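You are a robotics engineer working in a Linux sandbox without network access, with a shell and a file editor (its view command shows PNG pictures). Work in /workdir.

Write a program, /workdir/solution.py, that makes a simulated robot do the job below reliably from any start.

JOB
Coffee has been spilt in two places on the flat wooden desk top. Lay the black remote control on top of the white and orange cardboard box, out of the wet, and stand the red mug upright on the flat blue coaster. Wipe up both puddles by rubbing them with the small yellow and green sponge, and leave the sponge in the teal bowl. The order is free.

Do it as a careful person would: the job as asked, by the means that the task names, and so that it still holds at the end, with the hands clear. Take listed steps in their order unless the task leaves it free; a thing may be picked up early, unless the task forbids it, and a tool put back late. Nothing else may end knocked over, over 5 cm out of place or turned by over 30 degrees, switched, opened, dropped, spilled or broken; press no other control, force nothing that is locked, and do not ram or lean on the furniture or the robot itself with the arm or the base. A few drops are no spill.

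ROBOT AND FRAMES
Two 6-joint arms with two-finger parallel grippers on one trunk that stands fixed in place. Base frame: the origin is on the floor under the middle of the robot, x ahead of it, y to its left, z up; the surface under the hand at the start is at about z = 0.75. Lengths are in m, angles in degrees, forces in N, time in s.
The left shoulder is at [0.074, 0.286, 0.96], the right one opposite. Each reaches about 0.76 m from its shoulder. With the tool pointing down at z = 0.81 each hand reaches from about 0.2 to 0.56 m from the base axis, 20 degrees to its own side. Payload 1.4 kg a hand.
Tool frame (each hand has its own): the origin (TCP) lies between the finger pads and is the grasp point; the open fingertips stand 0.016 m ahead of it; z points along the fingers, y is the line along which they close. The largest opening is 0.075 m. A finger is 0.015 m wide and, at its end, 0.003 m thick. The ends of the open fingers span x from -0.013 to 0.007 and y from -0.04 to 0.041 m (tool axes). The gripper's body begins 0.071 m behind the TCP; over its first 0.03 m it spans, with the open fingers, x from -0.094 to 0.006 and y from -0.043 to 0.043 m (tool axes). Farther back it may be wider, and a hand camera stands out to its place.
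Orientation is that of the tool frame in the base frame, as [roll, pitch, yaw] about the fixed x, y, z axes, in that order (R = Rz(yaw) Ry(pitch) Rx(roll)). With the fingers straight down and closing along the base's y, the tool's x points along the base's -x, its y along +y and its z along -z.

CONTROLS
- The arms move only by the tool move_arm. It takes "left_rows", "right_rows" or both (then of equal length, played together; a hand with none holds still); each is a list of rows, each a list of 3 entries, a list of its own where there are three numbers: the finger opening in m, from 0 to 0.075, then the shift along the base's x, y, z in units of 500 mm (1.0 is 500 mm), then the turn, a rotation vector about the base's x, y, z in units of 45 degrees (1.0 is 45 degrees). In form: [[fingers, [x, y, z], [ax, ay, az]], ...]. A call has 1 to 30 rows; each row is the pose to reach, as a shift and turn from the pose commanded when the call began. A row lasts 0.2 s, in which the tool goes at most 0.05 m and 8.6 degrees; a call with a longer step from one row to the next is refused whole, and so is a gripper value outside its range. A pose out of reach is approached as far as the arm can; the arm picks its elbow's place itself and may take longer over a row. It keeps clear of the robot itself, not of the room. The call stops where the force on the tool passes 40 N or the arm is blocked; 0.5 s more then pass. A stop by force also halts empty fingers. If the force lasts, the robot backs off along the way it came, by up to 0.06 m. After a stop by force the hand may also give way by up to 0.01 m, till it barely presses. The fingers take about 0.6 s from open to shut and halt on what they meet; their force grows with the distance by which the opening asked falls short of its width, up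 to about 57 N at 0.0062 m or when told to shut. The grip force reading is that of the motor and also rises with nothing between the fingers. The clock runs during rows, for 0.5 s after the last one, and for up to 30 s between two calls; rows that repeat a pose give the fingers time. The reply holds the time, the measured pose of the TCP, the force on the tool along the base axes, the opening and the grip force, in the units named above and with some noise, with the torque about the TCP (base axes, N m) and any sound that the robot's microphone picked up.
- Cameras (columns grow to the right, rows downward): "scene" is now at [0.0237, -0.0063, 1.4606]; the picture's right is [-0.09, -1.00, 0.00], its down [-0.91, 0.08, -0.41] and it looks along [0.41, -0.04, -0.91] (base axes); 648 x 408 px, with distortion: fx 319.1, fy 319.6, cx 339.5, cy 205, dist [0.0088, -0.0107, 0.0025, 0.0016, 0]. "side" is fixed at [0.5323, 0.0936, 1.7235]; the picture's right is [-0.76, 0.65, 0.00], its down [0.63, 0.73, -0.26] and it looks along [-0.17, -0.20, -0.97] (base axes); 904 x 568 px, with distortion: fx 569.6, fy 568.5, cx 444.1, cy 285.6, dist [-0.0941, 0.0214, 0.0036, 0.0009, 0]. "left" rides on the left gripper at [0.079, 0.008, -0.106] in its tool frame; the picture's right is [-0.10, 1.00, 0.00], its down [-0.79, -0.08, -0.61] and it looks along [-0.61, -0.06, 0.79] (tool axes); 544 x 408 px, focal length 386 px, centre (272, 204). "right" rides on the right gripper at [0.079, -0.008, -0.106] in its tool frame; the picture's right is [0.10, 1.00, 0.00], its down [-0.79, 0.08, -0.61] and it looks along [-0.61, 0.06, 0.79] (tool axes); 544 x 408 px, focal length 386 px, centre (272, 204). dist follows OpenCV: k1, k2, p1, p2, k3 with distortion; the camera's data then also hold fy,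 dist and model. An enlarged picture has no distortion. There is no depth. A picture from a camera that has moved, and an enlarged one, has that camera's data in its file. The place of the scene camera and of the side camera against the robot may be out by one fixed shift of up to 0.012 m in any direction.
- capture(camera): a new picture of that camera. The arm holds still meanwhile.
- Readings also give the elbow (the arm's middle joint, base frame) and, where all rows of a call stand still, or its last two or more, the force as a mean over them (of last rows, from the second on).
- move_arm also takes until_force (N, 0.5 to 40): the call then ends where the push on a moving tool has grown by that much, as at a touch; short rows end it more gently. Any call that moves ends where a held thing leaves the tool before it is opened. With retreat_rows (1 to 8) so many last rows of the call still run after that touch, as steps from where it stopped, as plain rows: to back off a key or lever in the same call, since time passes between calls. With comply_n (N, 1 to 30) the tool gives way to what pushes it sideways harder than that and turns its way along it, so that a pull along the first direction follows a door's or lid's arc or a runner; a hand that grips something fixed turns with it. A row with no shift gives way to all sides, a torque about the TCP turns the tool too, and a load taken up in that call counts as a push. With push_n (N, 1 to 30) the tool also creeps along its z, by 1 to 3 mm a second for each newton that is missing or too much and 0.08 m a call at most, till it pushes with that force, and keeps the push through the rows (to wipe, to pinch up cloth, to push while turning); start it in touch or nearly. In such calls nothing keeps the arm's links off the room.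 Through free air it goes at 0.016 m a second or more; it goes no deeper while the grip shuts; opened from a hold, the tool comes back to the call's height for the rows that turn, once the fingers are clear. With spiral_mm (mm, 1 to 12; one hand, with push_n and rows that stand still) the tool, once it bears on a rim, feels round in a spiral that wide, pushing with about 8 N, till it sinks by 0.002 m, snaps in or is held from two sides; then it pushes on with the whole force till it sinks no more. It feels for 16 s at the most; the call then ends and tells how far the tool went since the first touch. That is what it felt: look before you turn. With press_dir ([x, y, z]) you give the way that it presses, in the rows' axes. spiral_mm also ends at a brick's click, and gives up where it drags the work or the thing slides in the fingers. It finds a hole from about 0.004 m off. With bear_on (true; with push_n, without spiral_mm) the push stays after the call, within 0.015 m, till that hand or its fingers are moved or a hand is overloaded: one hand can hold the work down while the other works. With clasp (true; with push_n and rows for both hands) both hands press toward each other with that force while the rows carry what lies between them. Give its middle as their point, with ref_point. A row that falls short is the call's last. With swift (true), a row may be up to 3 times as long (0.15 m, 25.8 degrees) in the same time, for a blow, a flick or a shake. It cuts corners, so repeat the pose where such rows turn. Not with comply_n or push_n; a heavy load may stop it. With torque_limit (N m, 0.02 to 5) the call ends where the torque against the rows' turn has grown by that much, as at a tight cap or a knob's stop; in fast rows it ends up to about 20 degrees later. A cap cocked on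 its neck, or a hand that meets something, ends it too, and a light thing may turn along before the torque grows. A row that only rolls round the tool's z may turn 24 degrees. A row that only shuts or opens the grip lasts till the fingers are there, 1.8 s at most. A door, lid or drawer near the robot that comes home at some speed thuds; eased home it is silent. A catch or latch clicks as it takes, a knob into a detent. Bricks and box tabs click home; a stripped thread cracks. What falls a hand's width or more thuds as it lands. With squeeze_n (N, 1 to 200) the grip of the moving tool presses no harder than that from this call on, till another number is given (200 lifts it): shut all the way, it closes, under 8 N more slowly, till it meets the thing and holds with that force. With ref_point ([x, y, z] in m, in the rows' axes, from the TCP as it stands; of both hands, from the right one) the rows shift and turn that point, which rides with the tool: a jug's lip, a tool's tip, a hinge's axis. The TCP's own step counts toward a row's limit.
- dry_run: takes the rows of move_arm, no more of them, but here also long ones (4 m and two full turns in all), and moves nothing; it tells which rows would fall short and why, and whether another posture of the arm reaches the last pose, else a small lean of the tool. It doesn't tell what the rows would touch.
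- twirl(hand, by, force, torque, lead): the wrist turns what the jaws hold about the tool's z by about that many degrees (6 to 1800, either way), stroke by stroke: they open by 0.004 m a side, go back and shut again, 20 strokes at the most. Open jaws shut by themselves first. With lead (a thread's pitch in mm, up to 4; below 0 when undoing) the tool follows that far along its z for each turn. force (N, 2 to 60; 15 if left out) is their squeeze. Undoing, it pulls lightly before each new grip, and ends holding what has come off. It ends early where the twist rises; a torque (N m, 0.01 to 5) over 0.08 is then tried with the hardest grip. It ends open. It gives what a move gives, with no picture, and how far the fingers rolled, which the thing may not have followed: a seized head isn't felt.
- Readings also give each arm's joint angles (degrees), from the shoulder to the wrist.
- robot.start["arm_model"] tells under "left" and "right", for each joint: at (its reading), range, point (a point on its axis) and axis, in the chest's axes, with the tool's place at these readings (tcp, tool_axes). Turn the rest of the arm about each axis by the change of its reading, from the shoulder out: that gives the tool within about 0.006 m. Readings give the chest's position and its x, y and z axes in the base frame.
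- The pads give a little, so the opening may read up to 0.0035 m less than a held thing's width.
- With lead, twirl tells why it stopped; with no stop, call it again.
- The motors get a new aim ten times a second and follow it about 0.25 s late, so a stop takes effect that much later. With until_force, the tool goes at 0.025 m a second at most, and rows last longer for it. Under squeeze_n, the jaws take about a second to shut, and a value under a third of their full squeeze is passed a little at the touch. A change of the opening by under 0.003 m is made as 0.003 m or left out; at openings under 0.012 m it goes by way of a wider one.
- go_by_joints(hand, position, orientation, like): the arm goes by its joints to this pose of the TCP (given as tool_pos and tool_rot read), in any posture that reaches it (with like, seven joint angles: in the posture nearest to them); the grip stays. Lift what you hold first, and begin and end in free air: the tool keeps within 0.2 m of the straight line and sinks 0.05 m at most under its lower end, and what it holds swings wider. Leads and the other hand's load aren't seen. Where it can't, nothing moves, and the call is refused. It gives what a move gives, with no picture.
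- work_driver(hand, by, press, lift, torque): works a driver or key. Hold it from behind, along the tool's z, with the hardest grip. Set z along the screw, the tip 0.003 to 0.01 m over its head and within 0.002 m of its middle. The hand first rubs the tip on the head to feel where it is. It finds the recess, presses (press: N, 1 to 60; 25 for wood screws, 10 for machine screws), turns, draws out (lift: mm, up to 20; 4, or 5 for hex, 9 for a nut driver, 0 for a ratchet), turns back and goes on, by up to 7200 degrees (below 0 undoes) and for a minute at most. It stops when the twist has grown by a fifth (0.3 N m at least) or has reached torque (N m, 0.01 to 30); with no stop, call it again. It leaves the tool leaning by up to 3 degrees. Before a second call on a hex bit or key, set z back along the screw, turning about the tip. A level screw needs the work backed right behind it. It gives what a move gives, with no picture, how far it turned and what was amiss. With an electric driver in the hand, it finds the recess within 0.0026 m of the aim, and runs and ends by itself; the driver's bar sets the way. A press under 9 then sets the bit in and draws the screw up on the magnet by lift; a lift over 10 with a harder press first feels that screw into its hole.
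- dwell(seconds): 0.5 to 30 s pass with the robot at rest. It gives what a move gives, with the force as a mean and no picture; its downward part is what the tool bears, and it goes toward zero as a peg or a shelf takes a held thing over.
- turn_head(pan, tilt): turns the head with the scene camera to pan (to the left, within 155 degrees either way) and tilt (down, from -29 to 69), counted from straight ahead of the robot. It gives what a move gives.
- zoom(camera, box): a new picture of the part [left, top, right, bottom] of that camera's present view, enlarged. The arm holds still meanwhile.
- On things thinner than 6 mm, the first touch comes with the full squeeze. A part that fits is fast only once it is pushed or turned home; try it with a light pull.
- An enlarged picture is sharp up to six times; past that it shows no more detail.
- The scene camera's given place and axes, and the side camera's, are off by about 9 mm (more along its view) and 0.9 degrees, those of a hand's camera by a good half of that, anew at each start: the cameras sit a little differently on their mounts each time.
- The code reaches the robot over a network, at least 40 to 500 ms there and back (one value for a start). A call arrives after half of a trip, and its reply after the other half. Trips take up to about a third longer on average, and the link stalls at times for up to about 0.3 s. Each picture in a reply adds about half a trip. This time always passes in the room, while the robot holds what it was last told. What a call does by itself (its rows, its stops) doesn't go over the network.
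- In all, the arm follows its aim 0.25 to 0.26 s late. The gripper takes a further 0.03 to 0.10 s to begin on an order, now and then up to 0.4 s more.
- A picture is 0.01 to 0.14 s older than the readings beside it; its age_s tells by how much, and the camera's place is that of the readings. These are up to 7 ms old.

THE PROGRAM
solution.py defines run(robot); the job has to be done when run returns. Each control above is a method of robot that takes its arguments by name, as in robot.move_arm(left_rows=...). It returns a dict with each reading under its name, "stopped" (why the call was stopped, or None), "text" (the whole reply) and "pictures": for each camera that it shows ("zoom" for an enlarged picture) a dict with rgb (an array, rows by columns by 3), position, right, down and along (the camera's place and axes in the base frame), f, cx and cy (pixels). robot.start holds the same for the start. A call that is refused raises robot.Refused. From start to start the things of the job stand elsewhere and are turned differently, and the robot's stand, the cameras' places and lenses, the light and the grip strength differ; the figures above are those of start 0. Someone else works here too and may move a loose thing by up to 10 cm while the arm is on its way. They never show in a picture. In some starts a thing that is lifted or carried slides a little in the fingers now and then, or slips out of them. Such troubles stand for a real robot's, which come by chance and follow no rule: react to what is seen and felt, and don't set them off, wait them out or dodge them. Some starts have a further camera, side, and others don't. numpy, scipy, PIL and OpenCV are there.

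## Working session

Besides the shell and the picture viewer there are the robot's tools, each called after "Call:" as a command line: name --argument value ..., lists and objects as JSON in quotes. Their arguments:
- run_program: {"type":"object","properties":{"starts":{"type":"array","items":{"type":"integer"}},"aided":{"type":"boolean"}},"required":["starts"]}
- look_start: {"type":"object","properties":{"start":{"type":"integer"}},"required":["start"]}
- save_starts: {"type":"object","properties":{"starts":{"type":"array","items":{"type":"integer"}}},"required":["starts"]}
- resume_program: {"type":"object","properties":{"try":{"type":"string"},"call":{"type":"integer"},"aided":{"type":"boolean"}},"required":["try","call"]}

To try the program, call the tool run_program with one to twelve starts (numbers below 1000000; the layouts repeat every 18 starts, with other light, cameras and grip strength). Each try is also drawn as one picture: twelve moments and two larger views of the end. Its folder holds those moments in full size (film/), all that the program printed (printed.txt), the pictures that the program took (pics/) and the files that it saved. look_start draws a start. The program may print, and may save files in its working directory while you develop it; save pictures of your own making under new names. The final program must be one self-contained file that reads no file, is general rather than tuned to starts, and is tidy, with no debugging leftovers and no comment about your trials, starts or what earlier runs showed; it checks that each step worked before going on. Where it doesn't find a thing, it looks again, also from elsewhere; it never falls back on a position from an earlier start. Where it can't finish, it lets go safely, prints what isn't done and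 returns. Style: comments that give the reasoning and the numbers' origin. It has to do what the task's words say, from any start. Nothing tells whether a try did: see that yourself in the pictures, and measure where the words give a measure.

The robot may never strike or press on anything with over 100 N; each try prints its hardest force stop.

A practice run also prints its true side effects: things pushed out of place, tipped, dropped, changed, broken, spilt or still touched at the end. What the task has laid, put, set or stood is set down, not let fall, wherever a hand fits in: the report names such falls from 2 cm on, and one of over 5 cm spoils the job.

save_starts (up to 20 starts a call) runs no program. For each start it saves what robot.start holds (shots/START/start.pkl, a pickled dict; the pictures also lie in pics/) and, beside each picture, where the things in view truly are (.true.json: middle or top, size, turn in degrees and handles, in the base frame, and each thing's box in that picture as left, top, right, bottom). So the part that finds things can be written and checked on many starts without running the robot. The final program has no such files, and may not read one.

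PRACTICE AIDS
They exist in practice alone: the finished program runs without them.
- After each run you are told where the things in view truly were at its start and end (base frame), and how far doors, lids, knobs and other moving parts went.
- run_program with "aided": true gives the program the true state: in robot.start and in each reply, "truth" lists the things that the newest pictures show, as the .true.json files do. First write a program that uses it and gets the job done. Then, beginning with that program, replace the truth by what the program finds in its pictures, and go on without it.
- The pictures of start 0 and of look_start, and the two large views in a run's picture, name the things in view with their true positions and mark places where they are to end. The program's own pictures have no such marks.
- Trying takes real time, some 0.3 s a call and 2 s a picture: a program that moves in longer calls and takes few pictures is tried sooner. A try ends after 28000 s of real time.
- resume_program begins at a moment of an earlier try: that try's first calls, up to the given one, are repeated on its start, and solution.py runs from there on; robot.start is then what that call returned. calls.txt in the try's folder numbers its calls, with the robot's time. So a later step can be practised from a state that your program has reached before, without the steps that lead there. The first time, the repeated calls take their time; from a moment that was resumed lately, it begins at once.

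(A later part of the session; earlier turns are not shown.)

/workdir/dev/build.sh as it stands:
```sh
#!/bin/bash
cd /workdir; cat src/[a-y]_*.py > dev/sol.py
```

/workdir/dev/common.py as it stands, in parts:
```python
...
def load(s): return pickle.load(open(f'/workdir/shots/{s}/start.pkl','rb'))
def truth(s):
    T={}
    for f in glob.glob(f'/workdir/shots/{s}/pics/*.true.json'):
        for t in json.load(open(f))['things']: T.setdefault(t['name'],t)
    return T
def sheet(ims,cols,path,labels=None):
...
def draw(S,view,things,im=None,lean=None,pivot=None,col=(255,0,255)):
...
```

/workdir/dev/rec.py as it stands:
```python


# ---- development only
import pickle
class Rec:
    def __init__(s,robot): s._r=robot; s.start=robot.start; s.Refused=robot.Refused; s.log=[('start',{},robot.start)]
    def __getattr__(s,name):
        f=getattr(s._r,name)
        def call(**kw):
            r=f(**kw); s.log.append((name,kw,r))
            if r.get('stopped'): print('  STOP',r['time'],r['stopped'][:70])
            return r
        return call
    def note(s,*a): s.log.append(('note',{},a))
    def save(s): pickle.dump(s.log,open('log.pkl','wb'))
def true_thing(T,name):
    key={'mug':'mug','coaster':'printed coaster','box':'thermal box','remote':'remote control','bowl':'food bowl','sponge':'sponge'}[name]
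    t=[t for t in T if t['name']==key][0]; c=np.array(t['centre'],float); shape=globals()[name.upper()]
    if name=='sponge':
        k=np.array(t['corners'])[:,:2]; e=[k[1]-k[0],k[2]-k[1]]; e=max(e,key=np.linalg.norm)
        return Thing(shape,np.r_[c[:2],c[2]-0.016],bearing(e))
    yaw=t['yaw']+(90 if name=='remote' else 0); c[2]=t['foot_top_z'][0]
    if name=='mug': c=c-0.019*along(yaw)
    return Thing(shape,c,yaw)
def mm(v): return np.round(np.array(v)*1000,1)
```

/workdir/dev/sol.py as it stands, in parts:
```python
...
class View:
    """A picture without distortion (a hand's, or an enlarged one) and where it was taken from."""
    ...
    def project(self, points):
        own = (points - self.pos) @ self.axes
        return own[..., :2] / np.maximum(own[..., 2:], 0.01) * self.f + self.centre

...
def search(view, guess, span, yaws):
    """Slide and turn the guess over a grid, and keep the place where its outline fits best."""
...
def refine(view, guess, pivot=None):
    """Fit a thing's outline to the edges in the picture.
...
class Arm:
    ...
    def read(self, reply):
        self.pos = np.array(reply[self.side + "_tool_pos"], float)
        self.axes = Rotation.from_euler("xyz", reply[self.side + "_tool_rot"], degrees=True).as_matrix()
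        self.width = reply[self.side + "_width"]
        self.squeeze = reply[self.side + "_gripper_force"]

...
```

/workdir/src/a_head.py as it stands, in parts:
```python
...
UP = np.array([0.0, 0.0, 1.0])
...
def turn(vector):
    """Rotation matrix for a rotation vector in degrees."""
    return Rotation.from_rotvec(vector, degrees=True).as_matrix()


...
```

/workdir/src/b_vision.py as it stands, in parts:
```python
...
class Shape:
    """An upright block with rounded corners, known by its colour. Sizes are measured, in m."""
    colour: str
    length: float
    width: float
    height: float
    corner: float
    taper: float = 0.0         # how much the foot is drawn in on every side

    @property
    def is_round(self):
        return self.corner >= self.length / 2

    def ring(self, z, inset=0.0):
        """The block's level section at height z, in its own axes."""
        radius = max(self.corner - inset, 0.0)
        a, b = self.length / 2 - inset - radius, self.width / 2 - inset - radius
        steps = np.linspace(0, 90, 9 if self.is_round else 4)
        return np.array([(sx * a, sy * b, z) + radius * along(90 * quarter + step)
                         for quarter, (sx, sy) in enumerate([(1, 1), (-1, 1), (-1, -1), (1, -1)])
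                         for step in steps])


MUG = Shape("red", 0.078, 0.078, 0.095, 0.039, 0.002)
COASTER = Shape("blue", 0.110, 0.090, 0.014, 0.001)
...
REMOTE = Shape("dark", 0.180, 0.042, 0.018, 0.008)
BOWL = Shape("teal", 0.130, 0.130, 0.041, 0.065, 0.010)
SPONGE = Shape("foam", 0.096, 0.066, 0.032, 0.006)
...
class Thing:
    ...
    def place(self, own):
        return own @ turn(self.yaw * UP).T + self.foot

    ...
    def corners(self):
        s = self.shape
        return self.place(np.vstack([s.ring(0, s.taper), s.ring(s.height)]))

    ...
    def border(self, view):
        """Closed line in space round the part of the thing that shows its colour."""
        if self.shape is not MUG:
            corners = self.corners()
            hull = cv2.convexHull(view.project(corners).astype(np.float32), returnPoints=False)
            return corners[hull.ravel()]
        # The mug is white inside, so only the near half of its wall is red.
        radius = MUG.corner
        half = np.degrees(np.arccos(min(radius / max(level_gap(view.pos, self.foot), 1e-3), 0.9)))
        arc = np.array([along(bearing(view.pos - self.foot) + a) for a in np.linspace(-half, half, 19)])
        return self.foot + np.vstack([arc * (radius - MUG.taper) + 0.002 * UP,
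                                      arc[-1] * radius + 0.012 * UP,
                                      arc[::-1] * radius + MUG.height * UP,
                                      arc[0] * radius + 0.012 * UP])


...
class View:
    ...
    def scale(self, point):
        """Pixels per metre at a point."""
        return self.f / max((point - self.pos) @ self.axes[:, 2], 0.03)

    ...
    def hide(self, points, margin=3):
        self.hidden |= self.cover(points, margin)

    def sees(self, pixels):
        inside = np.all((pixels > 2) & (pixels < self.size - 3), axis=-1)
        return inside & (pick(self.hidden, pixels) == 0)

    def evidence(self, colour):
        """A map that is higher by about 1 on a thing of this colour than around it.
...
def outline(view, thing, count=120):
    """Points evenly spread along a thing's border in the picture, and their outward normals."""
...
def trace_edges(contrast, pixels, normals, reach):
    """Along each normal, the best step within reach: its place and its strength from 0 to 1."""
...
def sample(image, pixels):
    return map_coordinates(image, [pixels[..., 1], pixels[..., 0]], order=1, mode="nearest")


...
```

View /workdir/dev/a.png

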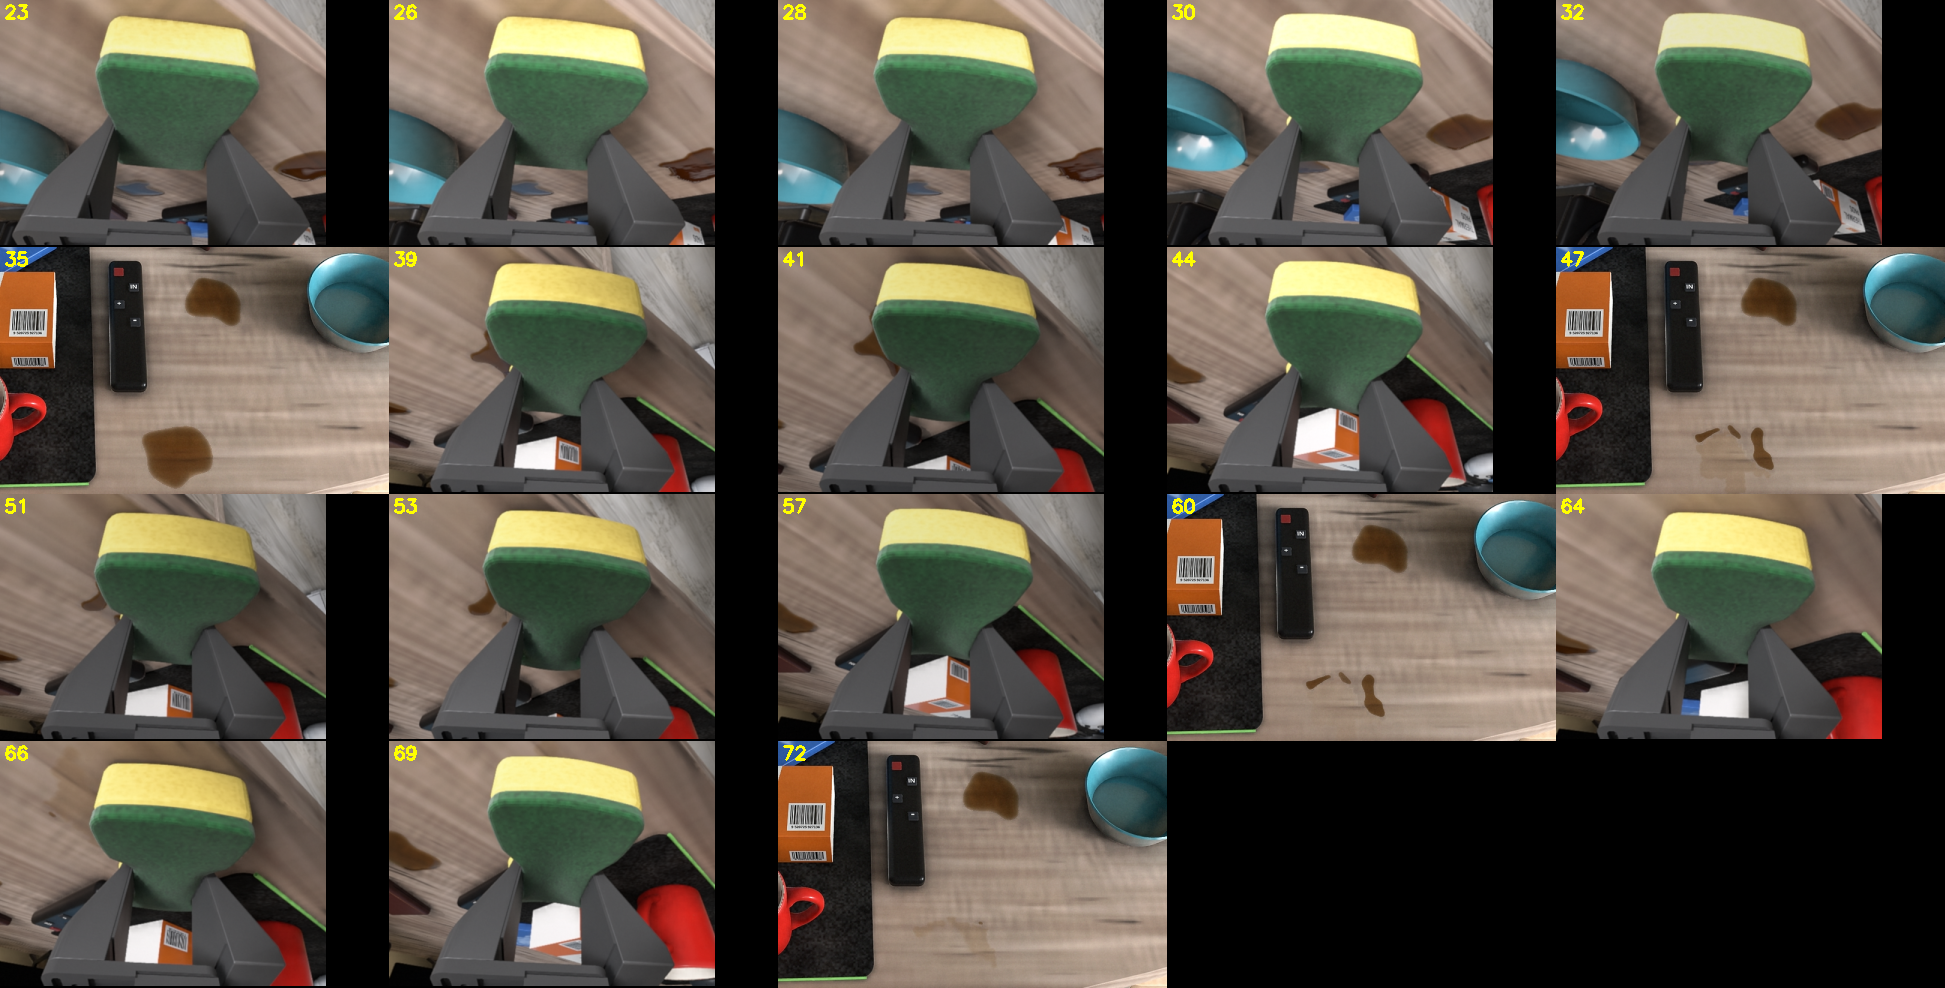

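```bash
cd /workdir/dev; cat > t4.py <<'E'
from common import *; import sol as S
exec(open('rec.py').read().split('def true_thing')[0])
names=('mug','coaster','box','remote','bowl','sponge')
ims=[]
for s in (0,9,14):
    L=pickle.load(open(f'/workdir/runs/005_start{s}/log.pkl','rb'))
    V={L[i][2][0]:S.View(L[i+1][2]['pictures']['zoom']) for i in range(len(L)) if L[i][0]=='note'}
    T=truth(s); TT={n:true_thing(S,T,n) for n in names}
    fit={}
    for n in names:
        g=S.search(V[n],TT[n],0.035,[TT[n].yaw]); fit[n]=S.refine(V[n],g)[0]
    # camera correction from the centres
    v=V['all']; P=np.array([TT[n].foot+TT[n].shape.height*.6*S.UP for n in names]); Q=np.array([fit[n].foot+TT[n].shape.height*.6*S.UP for n in names])
    uv=v.project(Q)
    def res(x):
        o=(P-v.pos-x[:3])@S.turn(x[3:])@v.axes
        return np.r_[((o[:,:2]/o[:,2:]*v.f+v.centre)-uv).ravel(),x[:3]/0.012,x[3:]/0.7]
    r=least_squares(res,np.zeros(6)); x=r.x; print(s,x[:3]*1000,x[3:],r.fun[:12].round(1))
    for n in names:
        w=V[n]; w.pos=w.pos+x[:3]; w.axes=S.turn(x[3:])@w.axes
        f=S.refine(w,TT[n])[0]; print('  ',n,((f.foot-TT[n].foot)*1000).round(1),round(f.yaw-TT[n].yaw,1),round(f.support,2))
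        if s!=9: ims.append(draw(S,w,[TT[n]])[:,90:560])
sheet(ims,4,'a.png')
E
python3 t4.py
```

```text
0 [-5.9714  1.8622  5.5646] [-0.9514 -0.9088 -0.4494] [-0.3  0.7  0.5  0.5 -1.   0.8  1.6 -2.2  0.9 -0.2 -1.5  0.3]
   mug [-0.  -0.8 -0. ] 0.8 0.79
   coaster [ 2.9  0.7 -0. ] -0.3 0.67
   box [ 1.   0.3 -0. ] 0.0 0.94
   remote [-0.6  1.8 -0. ] -0.3 0.52
   bowl [2.3 0.1 0. ] 1.8 0.57
   sponge [ 0.6  1.5 -0. ] 3.7 0.53
9 [16.6553 -2.2321  0.4325] [ 0.0756  0.1454 -0.1715] [-0.2 -0.8 -0.5  1.   0.2  0.4  0.6 -1.6 -0.7  0.2  0.5  0.8]
   mug [-1.  -0.4  0. ] 2.7 0.84
   coaster [ 2.1 -0.4 -0. ] 0.5 0.73
   box [0.5 0.3 0. ] -0.6 0.88
   remote [-2.8  0.8 -0. ] -0.2 0.53
   bowl [ 0. -1.  0.] 2.6 0.6
   sponge [ 1.1  0.6 -0. ] -0.4 0.46
14 [-9.0177  1.8434  2.1096] [ 0.5098 -1.6669 -0.3449] [ 0.9  0.8  0.3 -0.6 -1.   1.1  1.1 -3.2  0.2  0.4 -1.4  1.2]
   mug [-0.4  0.2 -0. ] 0.4 0.92
   coaster [ 2.  -0.2  0. ] 0.3 0.81
   box [ 0.2 -0.7 -0. ] 0.4 0.82
   remote [-1.2  1.1 -0. ] -0.5 0.58
   bowl [ 3.2 -0.3  0. ] 1.6 0.51
   sponge [ 1.4  0.7 -0. ] 4.0 0.55
```

View /workdir/dev/a.png

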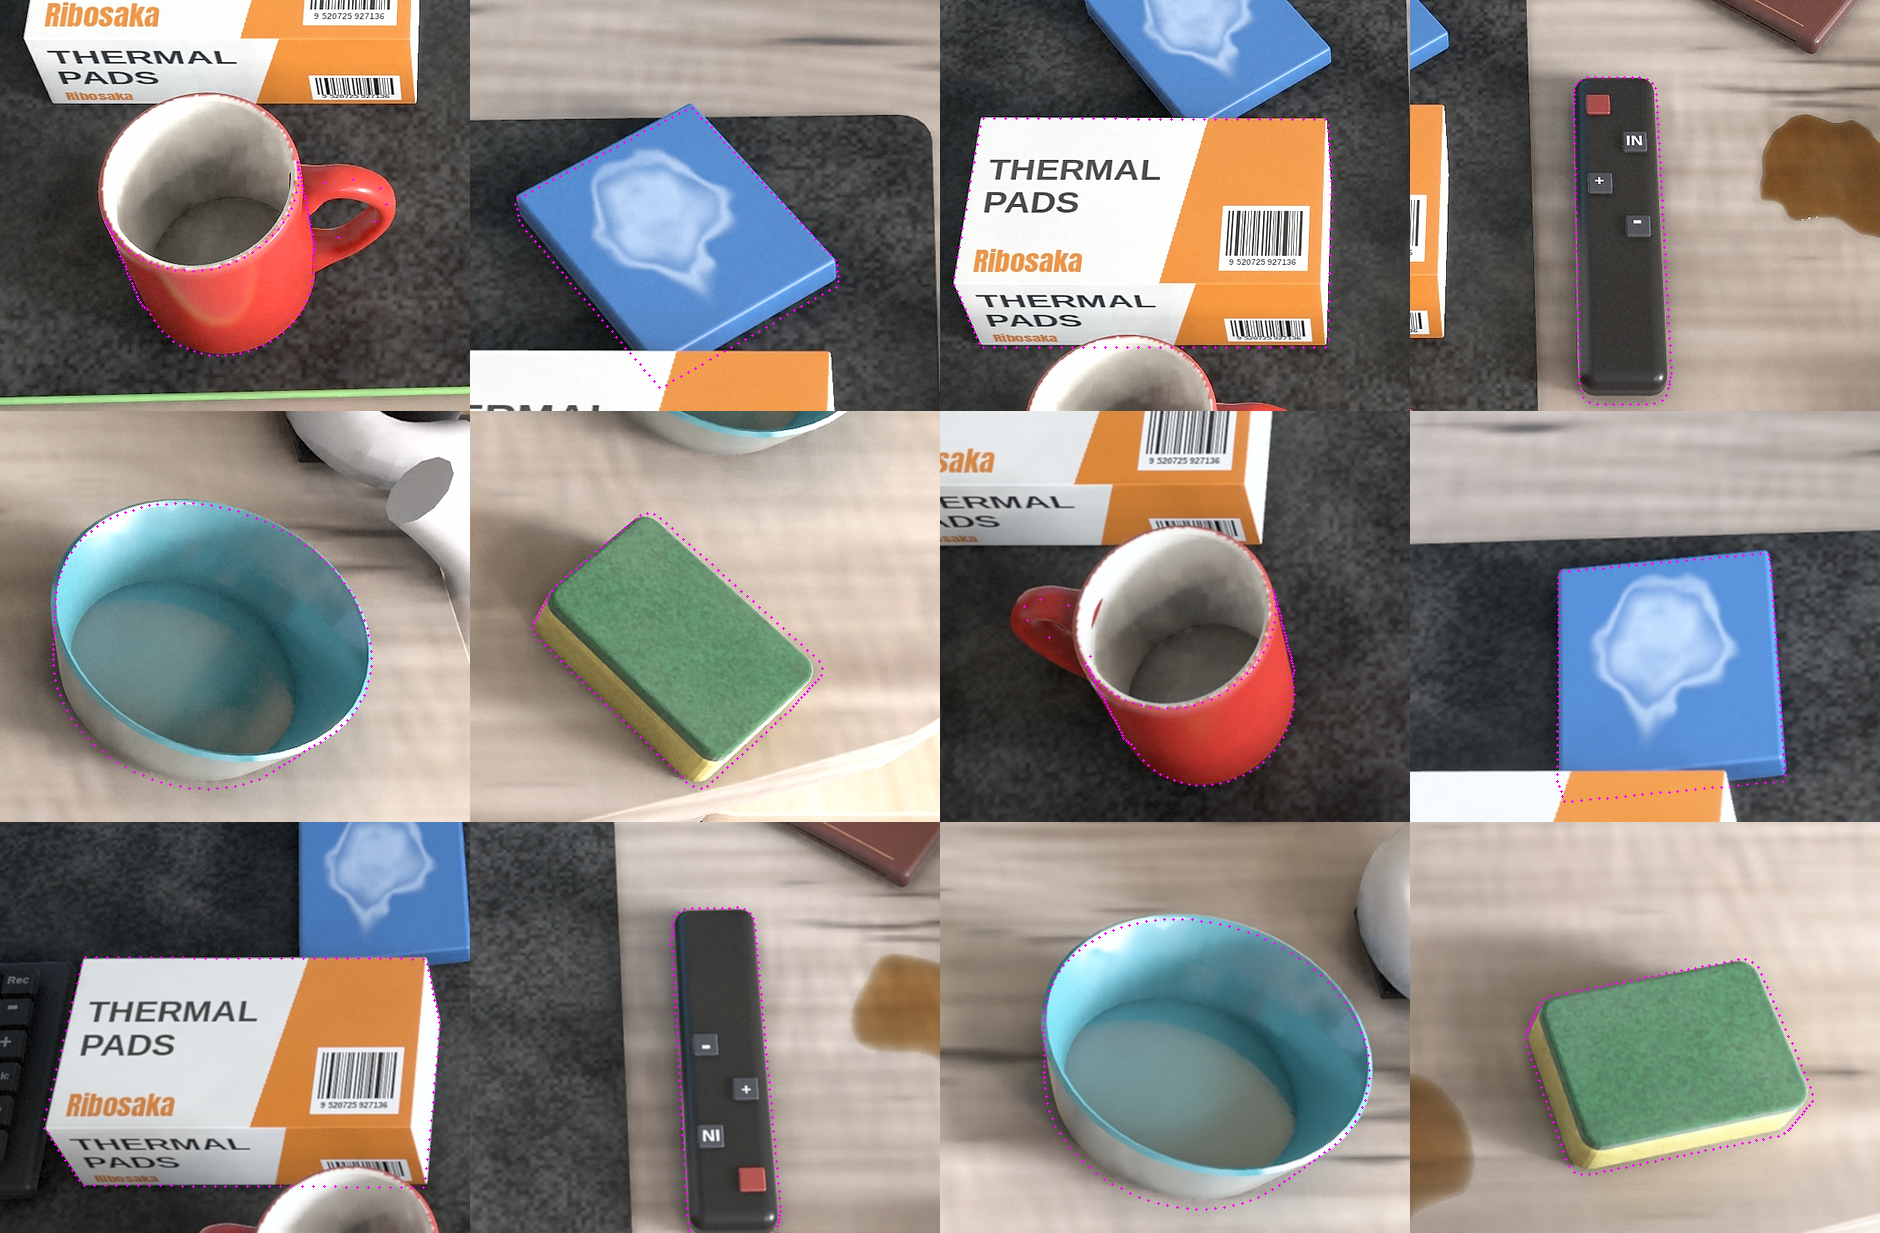

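```bash
cd /workdir; python3 - <<'E'
s=open('src/b_vision.py').read()
s=s.replace('''    taper: float = 0.0         # how much the foot is drawn in on every side
''','''    bevel: float = 0.0         # how much is cut off its level edges
''')
s=s.replace('''        return self.place(np.vstack([s.ring(0, s.taper), s.ring(s.height)]))''','''        return self.place(np.vstack([s.ring(0, s.bevel), s.ring(s.bevel),
                                     s.ring(s.height - s.bevel), s.ring(s.height, s.bevel)]))''')
s=s.replace('''        if self.shape is not MUG:
''','''        if self.shape is BOWL:         # its outer wall mirrors the desk, so only the rim counts
            return self.place(BOWL.ring(BOWL.height))
        if self.shape is not MUG:
''')
s=s.replace("arc * (radius - MUG.taper) + 0.002 * UP","arc * (radius - 0.002) + 0.002 * UP")
s=s.replace('MUG = Shape("red", 0.078, 0.078, 0.095, 0.039, 0.002)','MUG = Shape("red", 0.078, 0.078, 0.095, 0.039)')
s=s.replace('0.041, 0.065, 0.010)','0.041, 0.065)')
open('src/b_vision.py','w').write(s)
E
bash dev/build.sh; cd dev; cat > t5.py <<'E'
from common import *; import sol as S
from dataclasses import replace
names=('mug','coaster','box','remote','bowl','sponge')
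D=[]
for s in (0,9,14):
    L=pickle.load(open(f'/workdir/runs/005_start{s}/log.pkl','rb'))
    V={L[i][2][0]:S.View(L[i+1][2]['pictures']['zoom']) for i in range(len(L)) if L[i][0]=='note'}
    T=truth(s); TT={n:true_thing(S,T,n) for n in names}
    fit={}
    for n in names:
        if n=='coaster': V[n].hide(fit['box'].corners() if 'box' in fit else S.refine(V['box'],S.search(V['box'],TT['box'],.035,[TT['box'].yaw]))[0].corners(),4)
        g=S.search(V[n],TT[n],0.035,[TT[n].yaw]); fit[n]=S.refine(V[n],g)[0]
    v=V['all']; P=np.array([TT[n].foot+TT[n].shape.height*.6*S.UP for n in names]); Q=np.array([fit[n].foot+TT[n].shape.height*.6*S.UP for n in names])
    uv=v.project(Q)
    def res(x):
        o=(P-v.pos-x[:3])@S.turn(x[3:])@v.axes
        return np.r_[((o[:,:2]/o[:,2:]*v.f+v.centre)-uv).ravel(),x[:3]/0.012,x[3:]/0.7]
    r=least_squares(res,np.zeros(6)); x=r.x; print(s,x[:3]*1000,x[3:],r.fun[:12].round(1))
    for n in names:
        w=V[n]; w.pos=w.pos+x[:3]; w.axes=S.turn(x[3:])@w.axes
    D.append((V,TT))
import itertools
def score(n,shape):
    setattr(S,n.upper(),shape); out=[]
    for V,TT in D:
        w=V[n]; f=S.refine(w,replace(TT[n],shape=shape))[0]
        if not hasattr(w,'ev'): w.ev=w.evidence(shape.colour)
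        P,N=S.outline(w,f); px=w.project(P)
        e,st=S.trace_edges(lambda sp,no:S.sample(w.ev,sp-2*no)-S.sample(w.ev,sp+2*no),px,N,6.0)
        m=((e-px)*N).sum(1)[(st>.3)&w.sees(e)]/w.scale(f.foot)*1000
        out.append((np.mean(np.minimum(np.abs(m),1.5)),np.median(m),len(m)))
    return np.array(out)
for n,grid in [('box',dict(length=[.168,.170,.172])),('coaster',dict(bevel=[0,.001,.002])),('mug',dict(corner=[.037,.038,.039],height=[.093,.095])),('bowl',dict(corner=[.063,.064,.065,.066])),
    ('remote',dict(length=[.176,.18],width=[.040,.042],bevel=[.002,.004,.006],corner=[.006,.009])),('sponge',dict(width=[.062,.064,.066],length=[.092,.094,.096],bevel=[.002,.004],corner=[.006,.009]))]:
    base=getattr(S,n.upper()); R=[]
    for vals in itertools.product(*grid.values()):
        kw=dict(zip(grid,vals))
        if n in('mug','bowl'): kw.update(length=2*kw['corner'],width=2*kw['corner'])
        o=score(n,replace(base,**kw)); R.append((o[:,0].mean().round(2),vals,o[:,1].round(2).tolist(),o[:,2].tolist()))
    print(n,list(grid)); [print('  ',r) for r in sorted(R)[:3]]
E
python3 t5.py
```

```text
0 [-5.7306  1.295   5.5905] [-0.9065 -0.8909 -0.4464] [-0.3  0.7  0.5  0.5 -1.   0.8  1.7 -2.2  0.8 -0.  -1.5  0.2]
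9 [16.5552 -2.0293  0.5447] [ 0.0601  0.1426 -0.1762] [-0.2 -0.8 -0.5  1.   0.2  0.4  0.6 -1.6 -0.6  0.2  0.5  0.8]
14 [-8.6436  1.299   2.2514] [ 0.5574 -1.6338 -0.3535] [ 0.9  0.8  0.3 -0.6 -1.   1.2  1.1 -3.3  0.2  0.6 -1.3  1. ]
box ['length']
   (np.float64(0.29), (0.17,), [-0.19, 0.05, -0.11], [116.0, 92.0, 107.0])
   (np.float64(0.48), (0.168,), [-0.07, 0.02, 0.1], [116.0, 93.0, 108.0])
   (np.float64(0.5), (0.172,), [-0.33, -0.02, -0.48], [114.0, 91.0, 106.0])
coaster ['bevel']
   (np.float64(0.38), (0.001,), [-0.04, -0.31, 0.27], [101.0, 120.0, 94.0])
   (np.float64(0.41), (0,), [-0.17, -0.41, 0.15], [79.0, 120.0, 93.0])
   (np.float64(0.44), (0.002,), [-0.07, 0.16, 0.38], [104.0, 120.0, 95.0])
mug ['corner', 'height']
   (np.float64(0.54), (0.039, 0.095), [-0.17, 0.48, -0.04], [97.0, 110.0, 113.0])
   (np.float64(0.56), (0.039, 0.093), [0.1, 0.74, 0.16], [96.0, 110.0, 113.0])
   (np.float64(0.72), (0.037, 0.095), [0.07, 0.27, 0.23], [92.0, 85.0, 101.0])
bowl ['corner']
   (np.float64(0.51), (0.066,), [0.27, -0.04, 0.42], [115.0, 115.0, 115.0])
   (np.float64(0.69), (0.063,), [0.27, 0.16, 0.14], [72.0, 69.0, 69.0])
   (np.float64(0.8), (0.064,), [0.43, 0.73, 0.44], [79.0, 107.0, 79.0])
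remote ['length', 'width', 'bevel', 'corner']
   (np.float64(0.17), (0.18, 0.04, 0.004, 0.006), [-0.02, 0.0, -0.01], [120.0, 120.0, 111.0])
   (np.float64(0.2), (0.18, 0.04, 0.004, 0.009), [0.03, 0.03, -0.01], [120.0, 120.0, 112.0])
   (np.float64(0.23), (0.176, 0.04, 0.004, 0.006), [0.06, 0.08, 0.02], [120.0, 120.0, 117.0])
sponge ['width', 'length', 'bevel', 'corner']
   (np.float64(0.4), (0.064, 0.094, 0.002, 0.006), [-0.01, 0.32, 0.13], [120.0, 114.0, 113.0])
   (np.float64(0.47), (0.066, 0.096, 0.004, 0.009), [0.27, 0.25, -0.04], [118.0, 113.0, 113.0])
   (np.float64(0.49), (0.064, 0.094, 0.002, 0.009), [0.24, 0.42, 0.33], [120.0, 116.0, 114.0])
```

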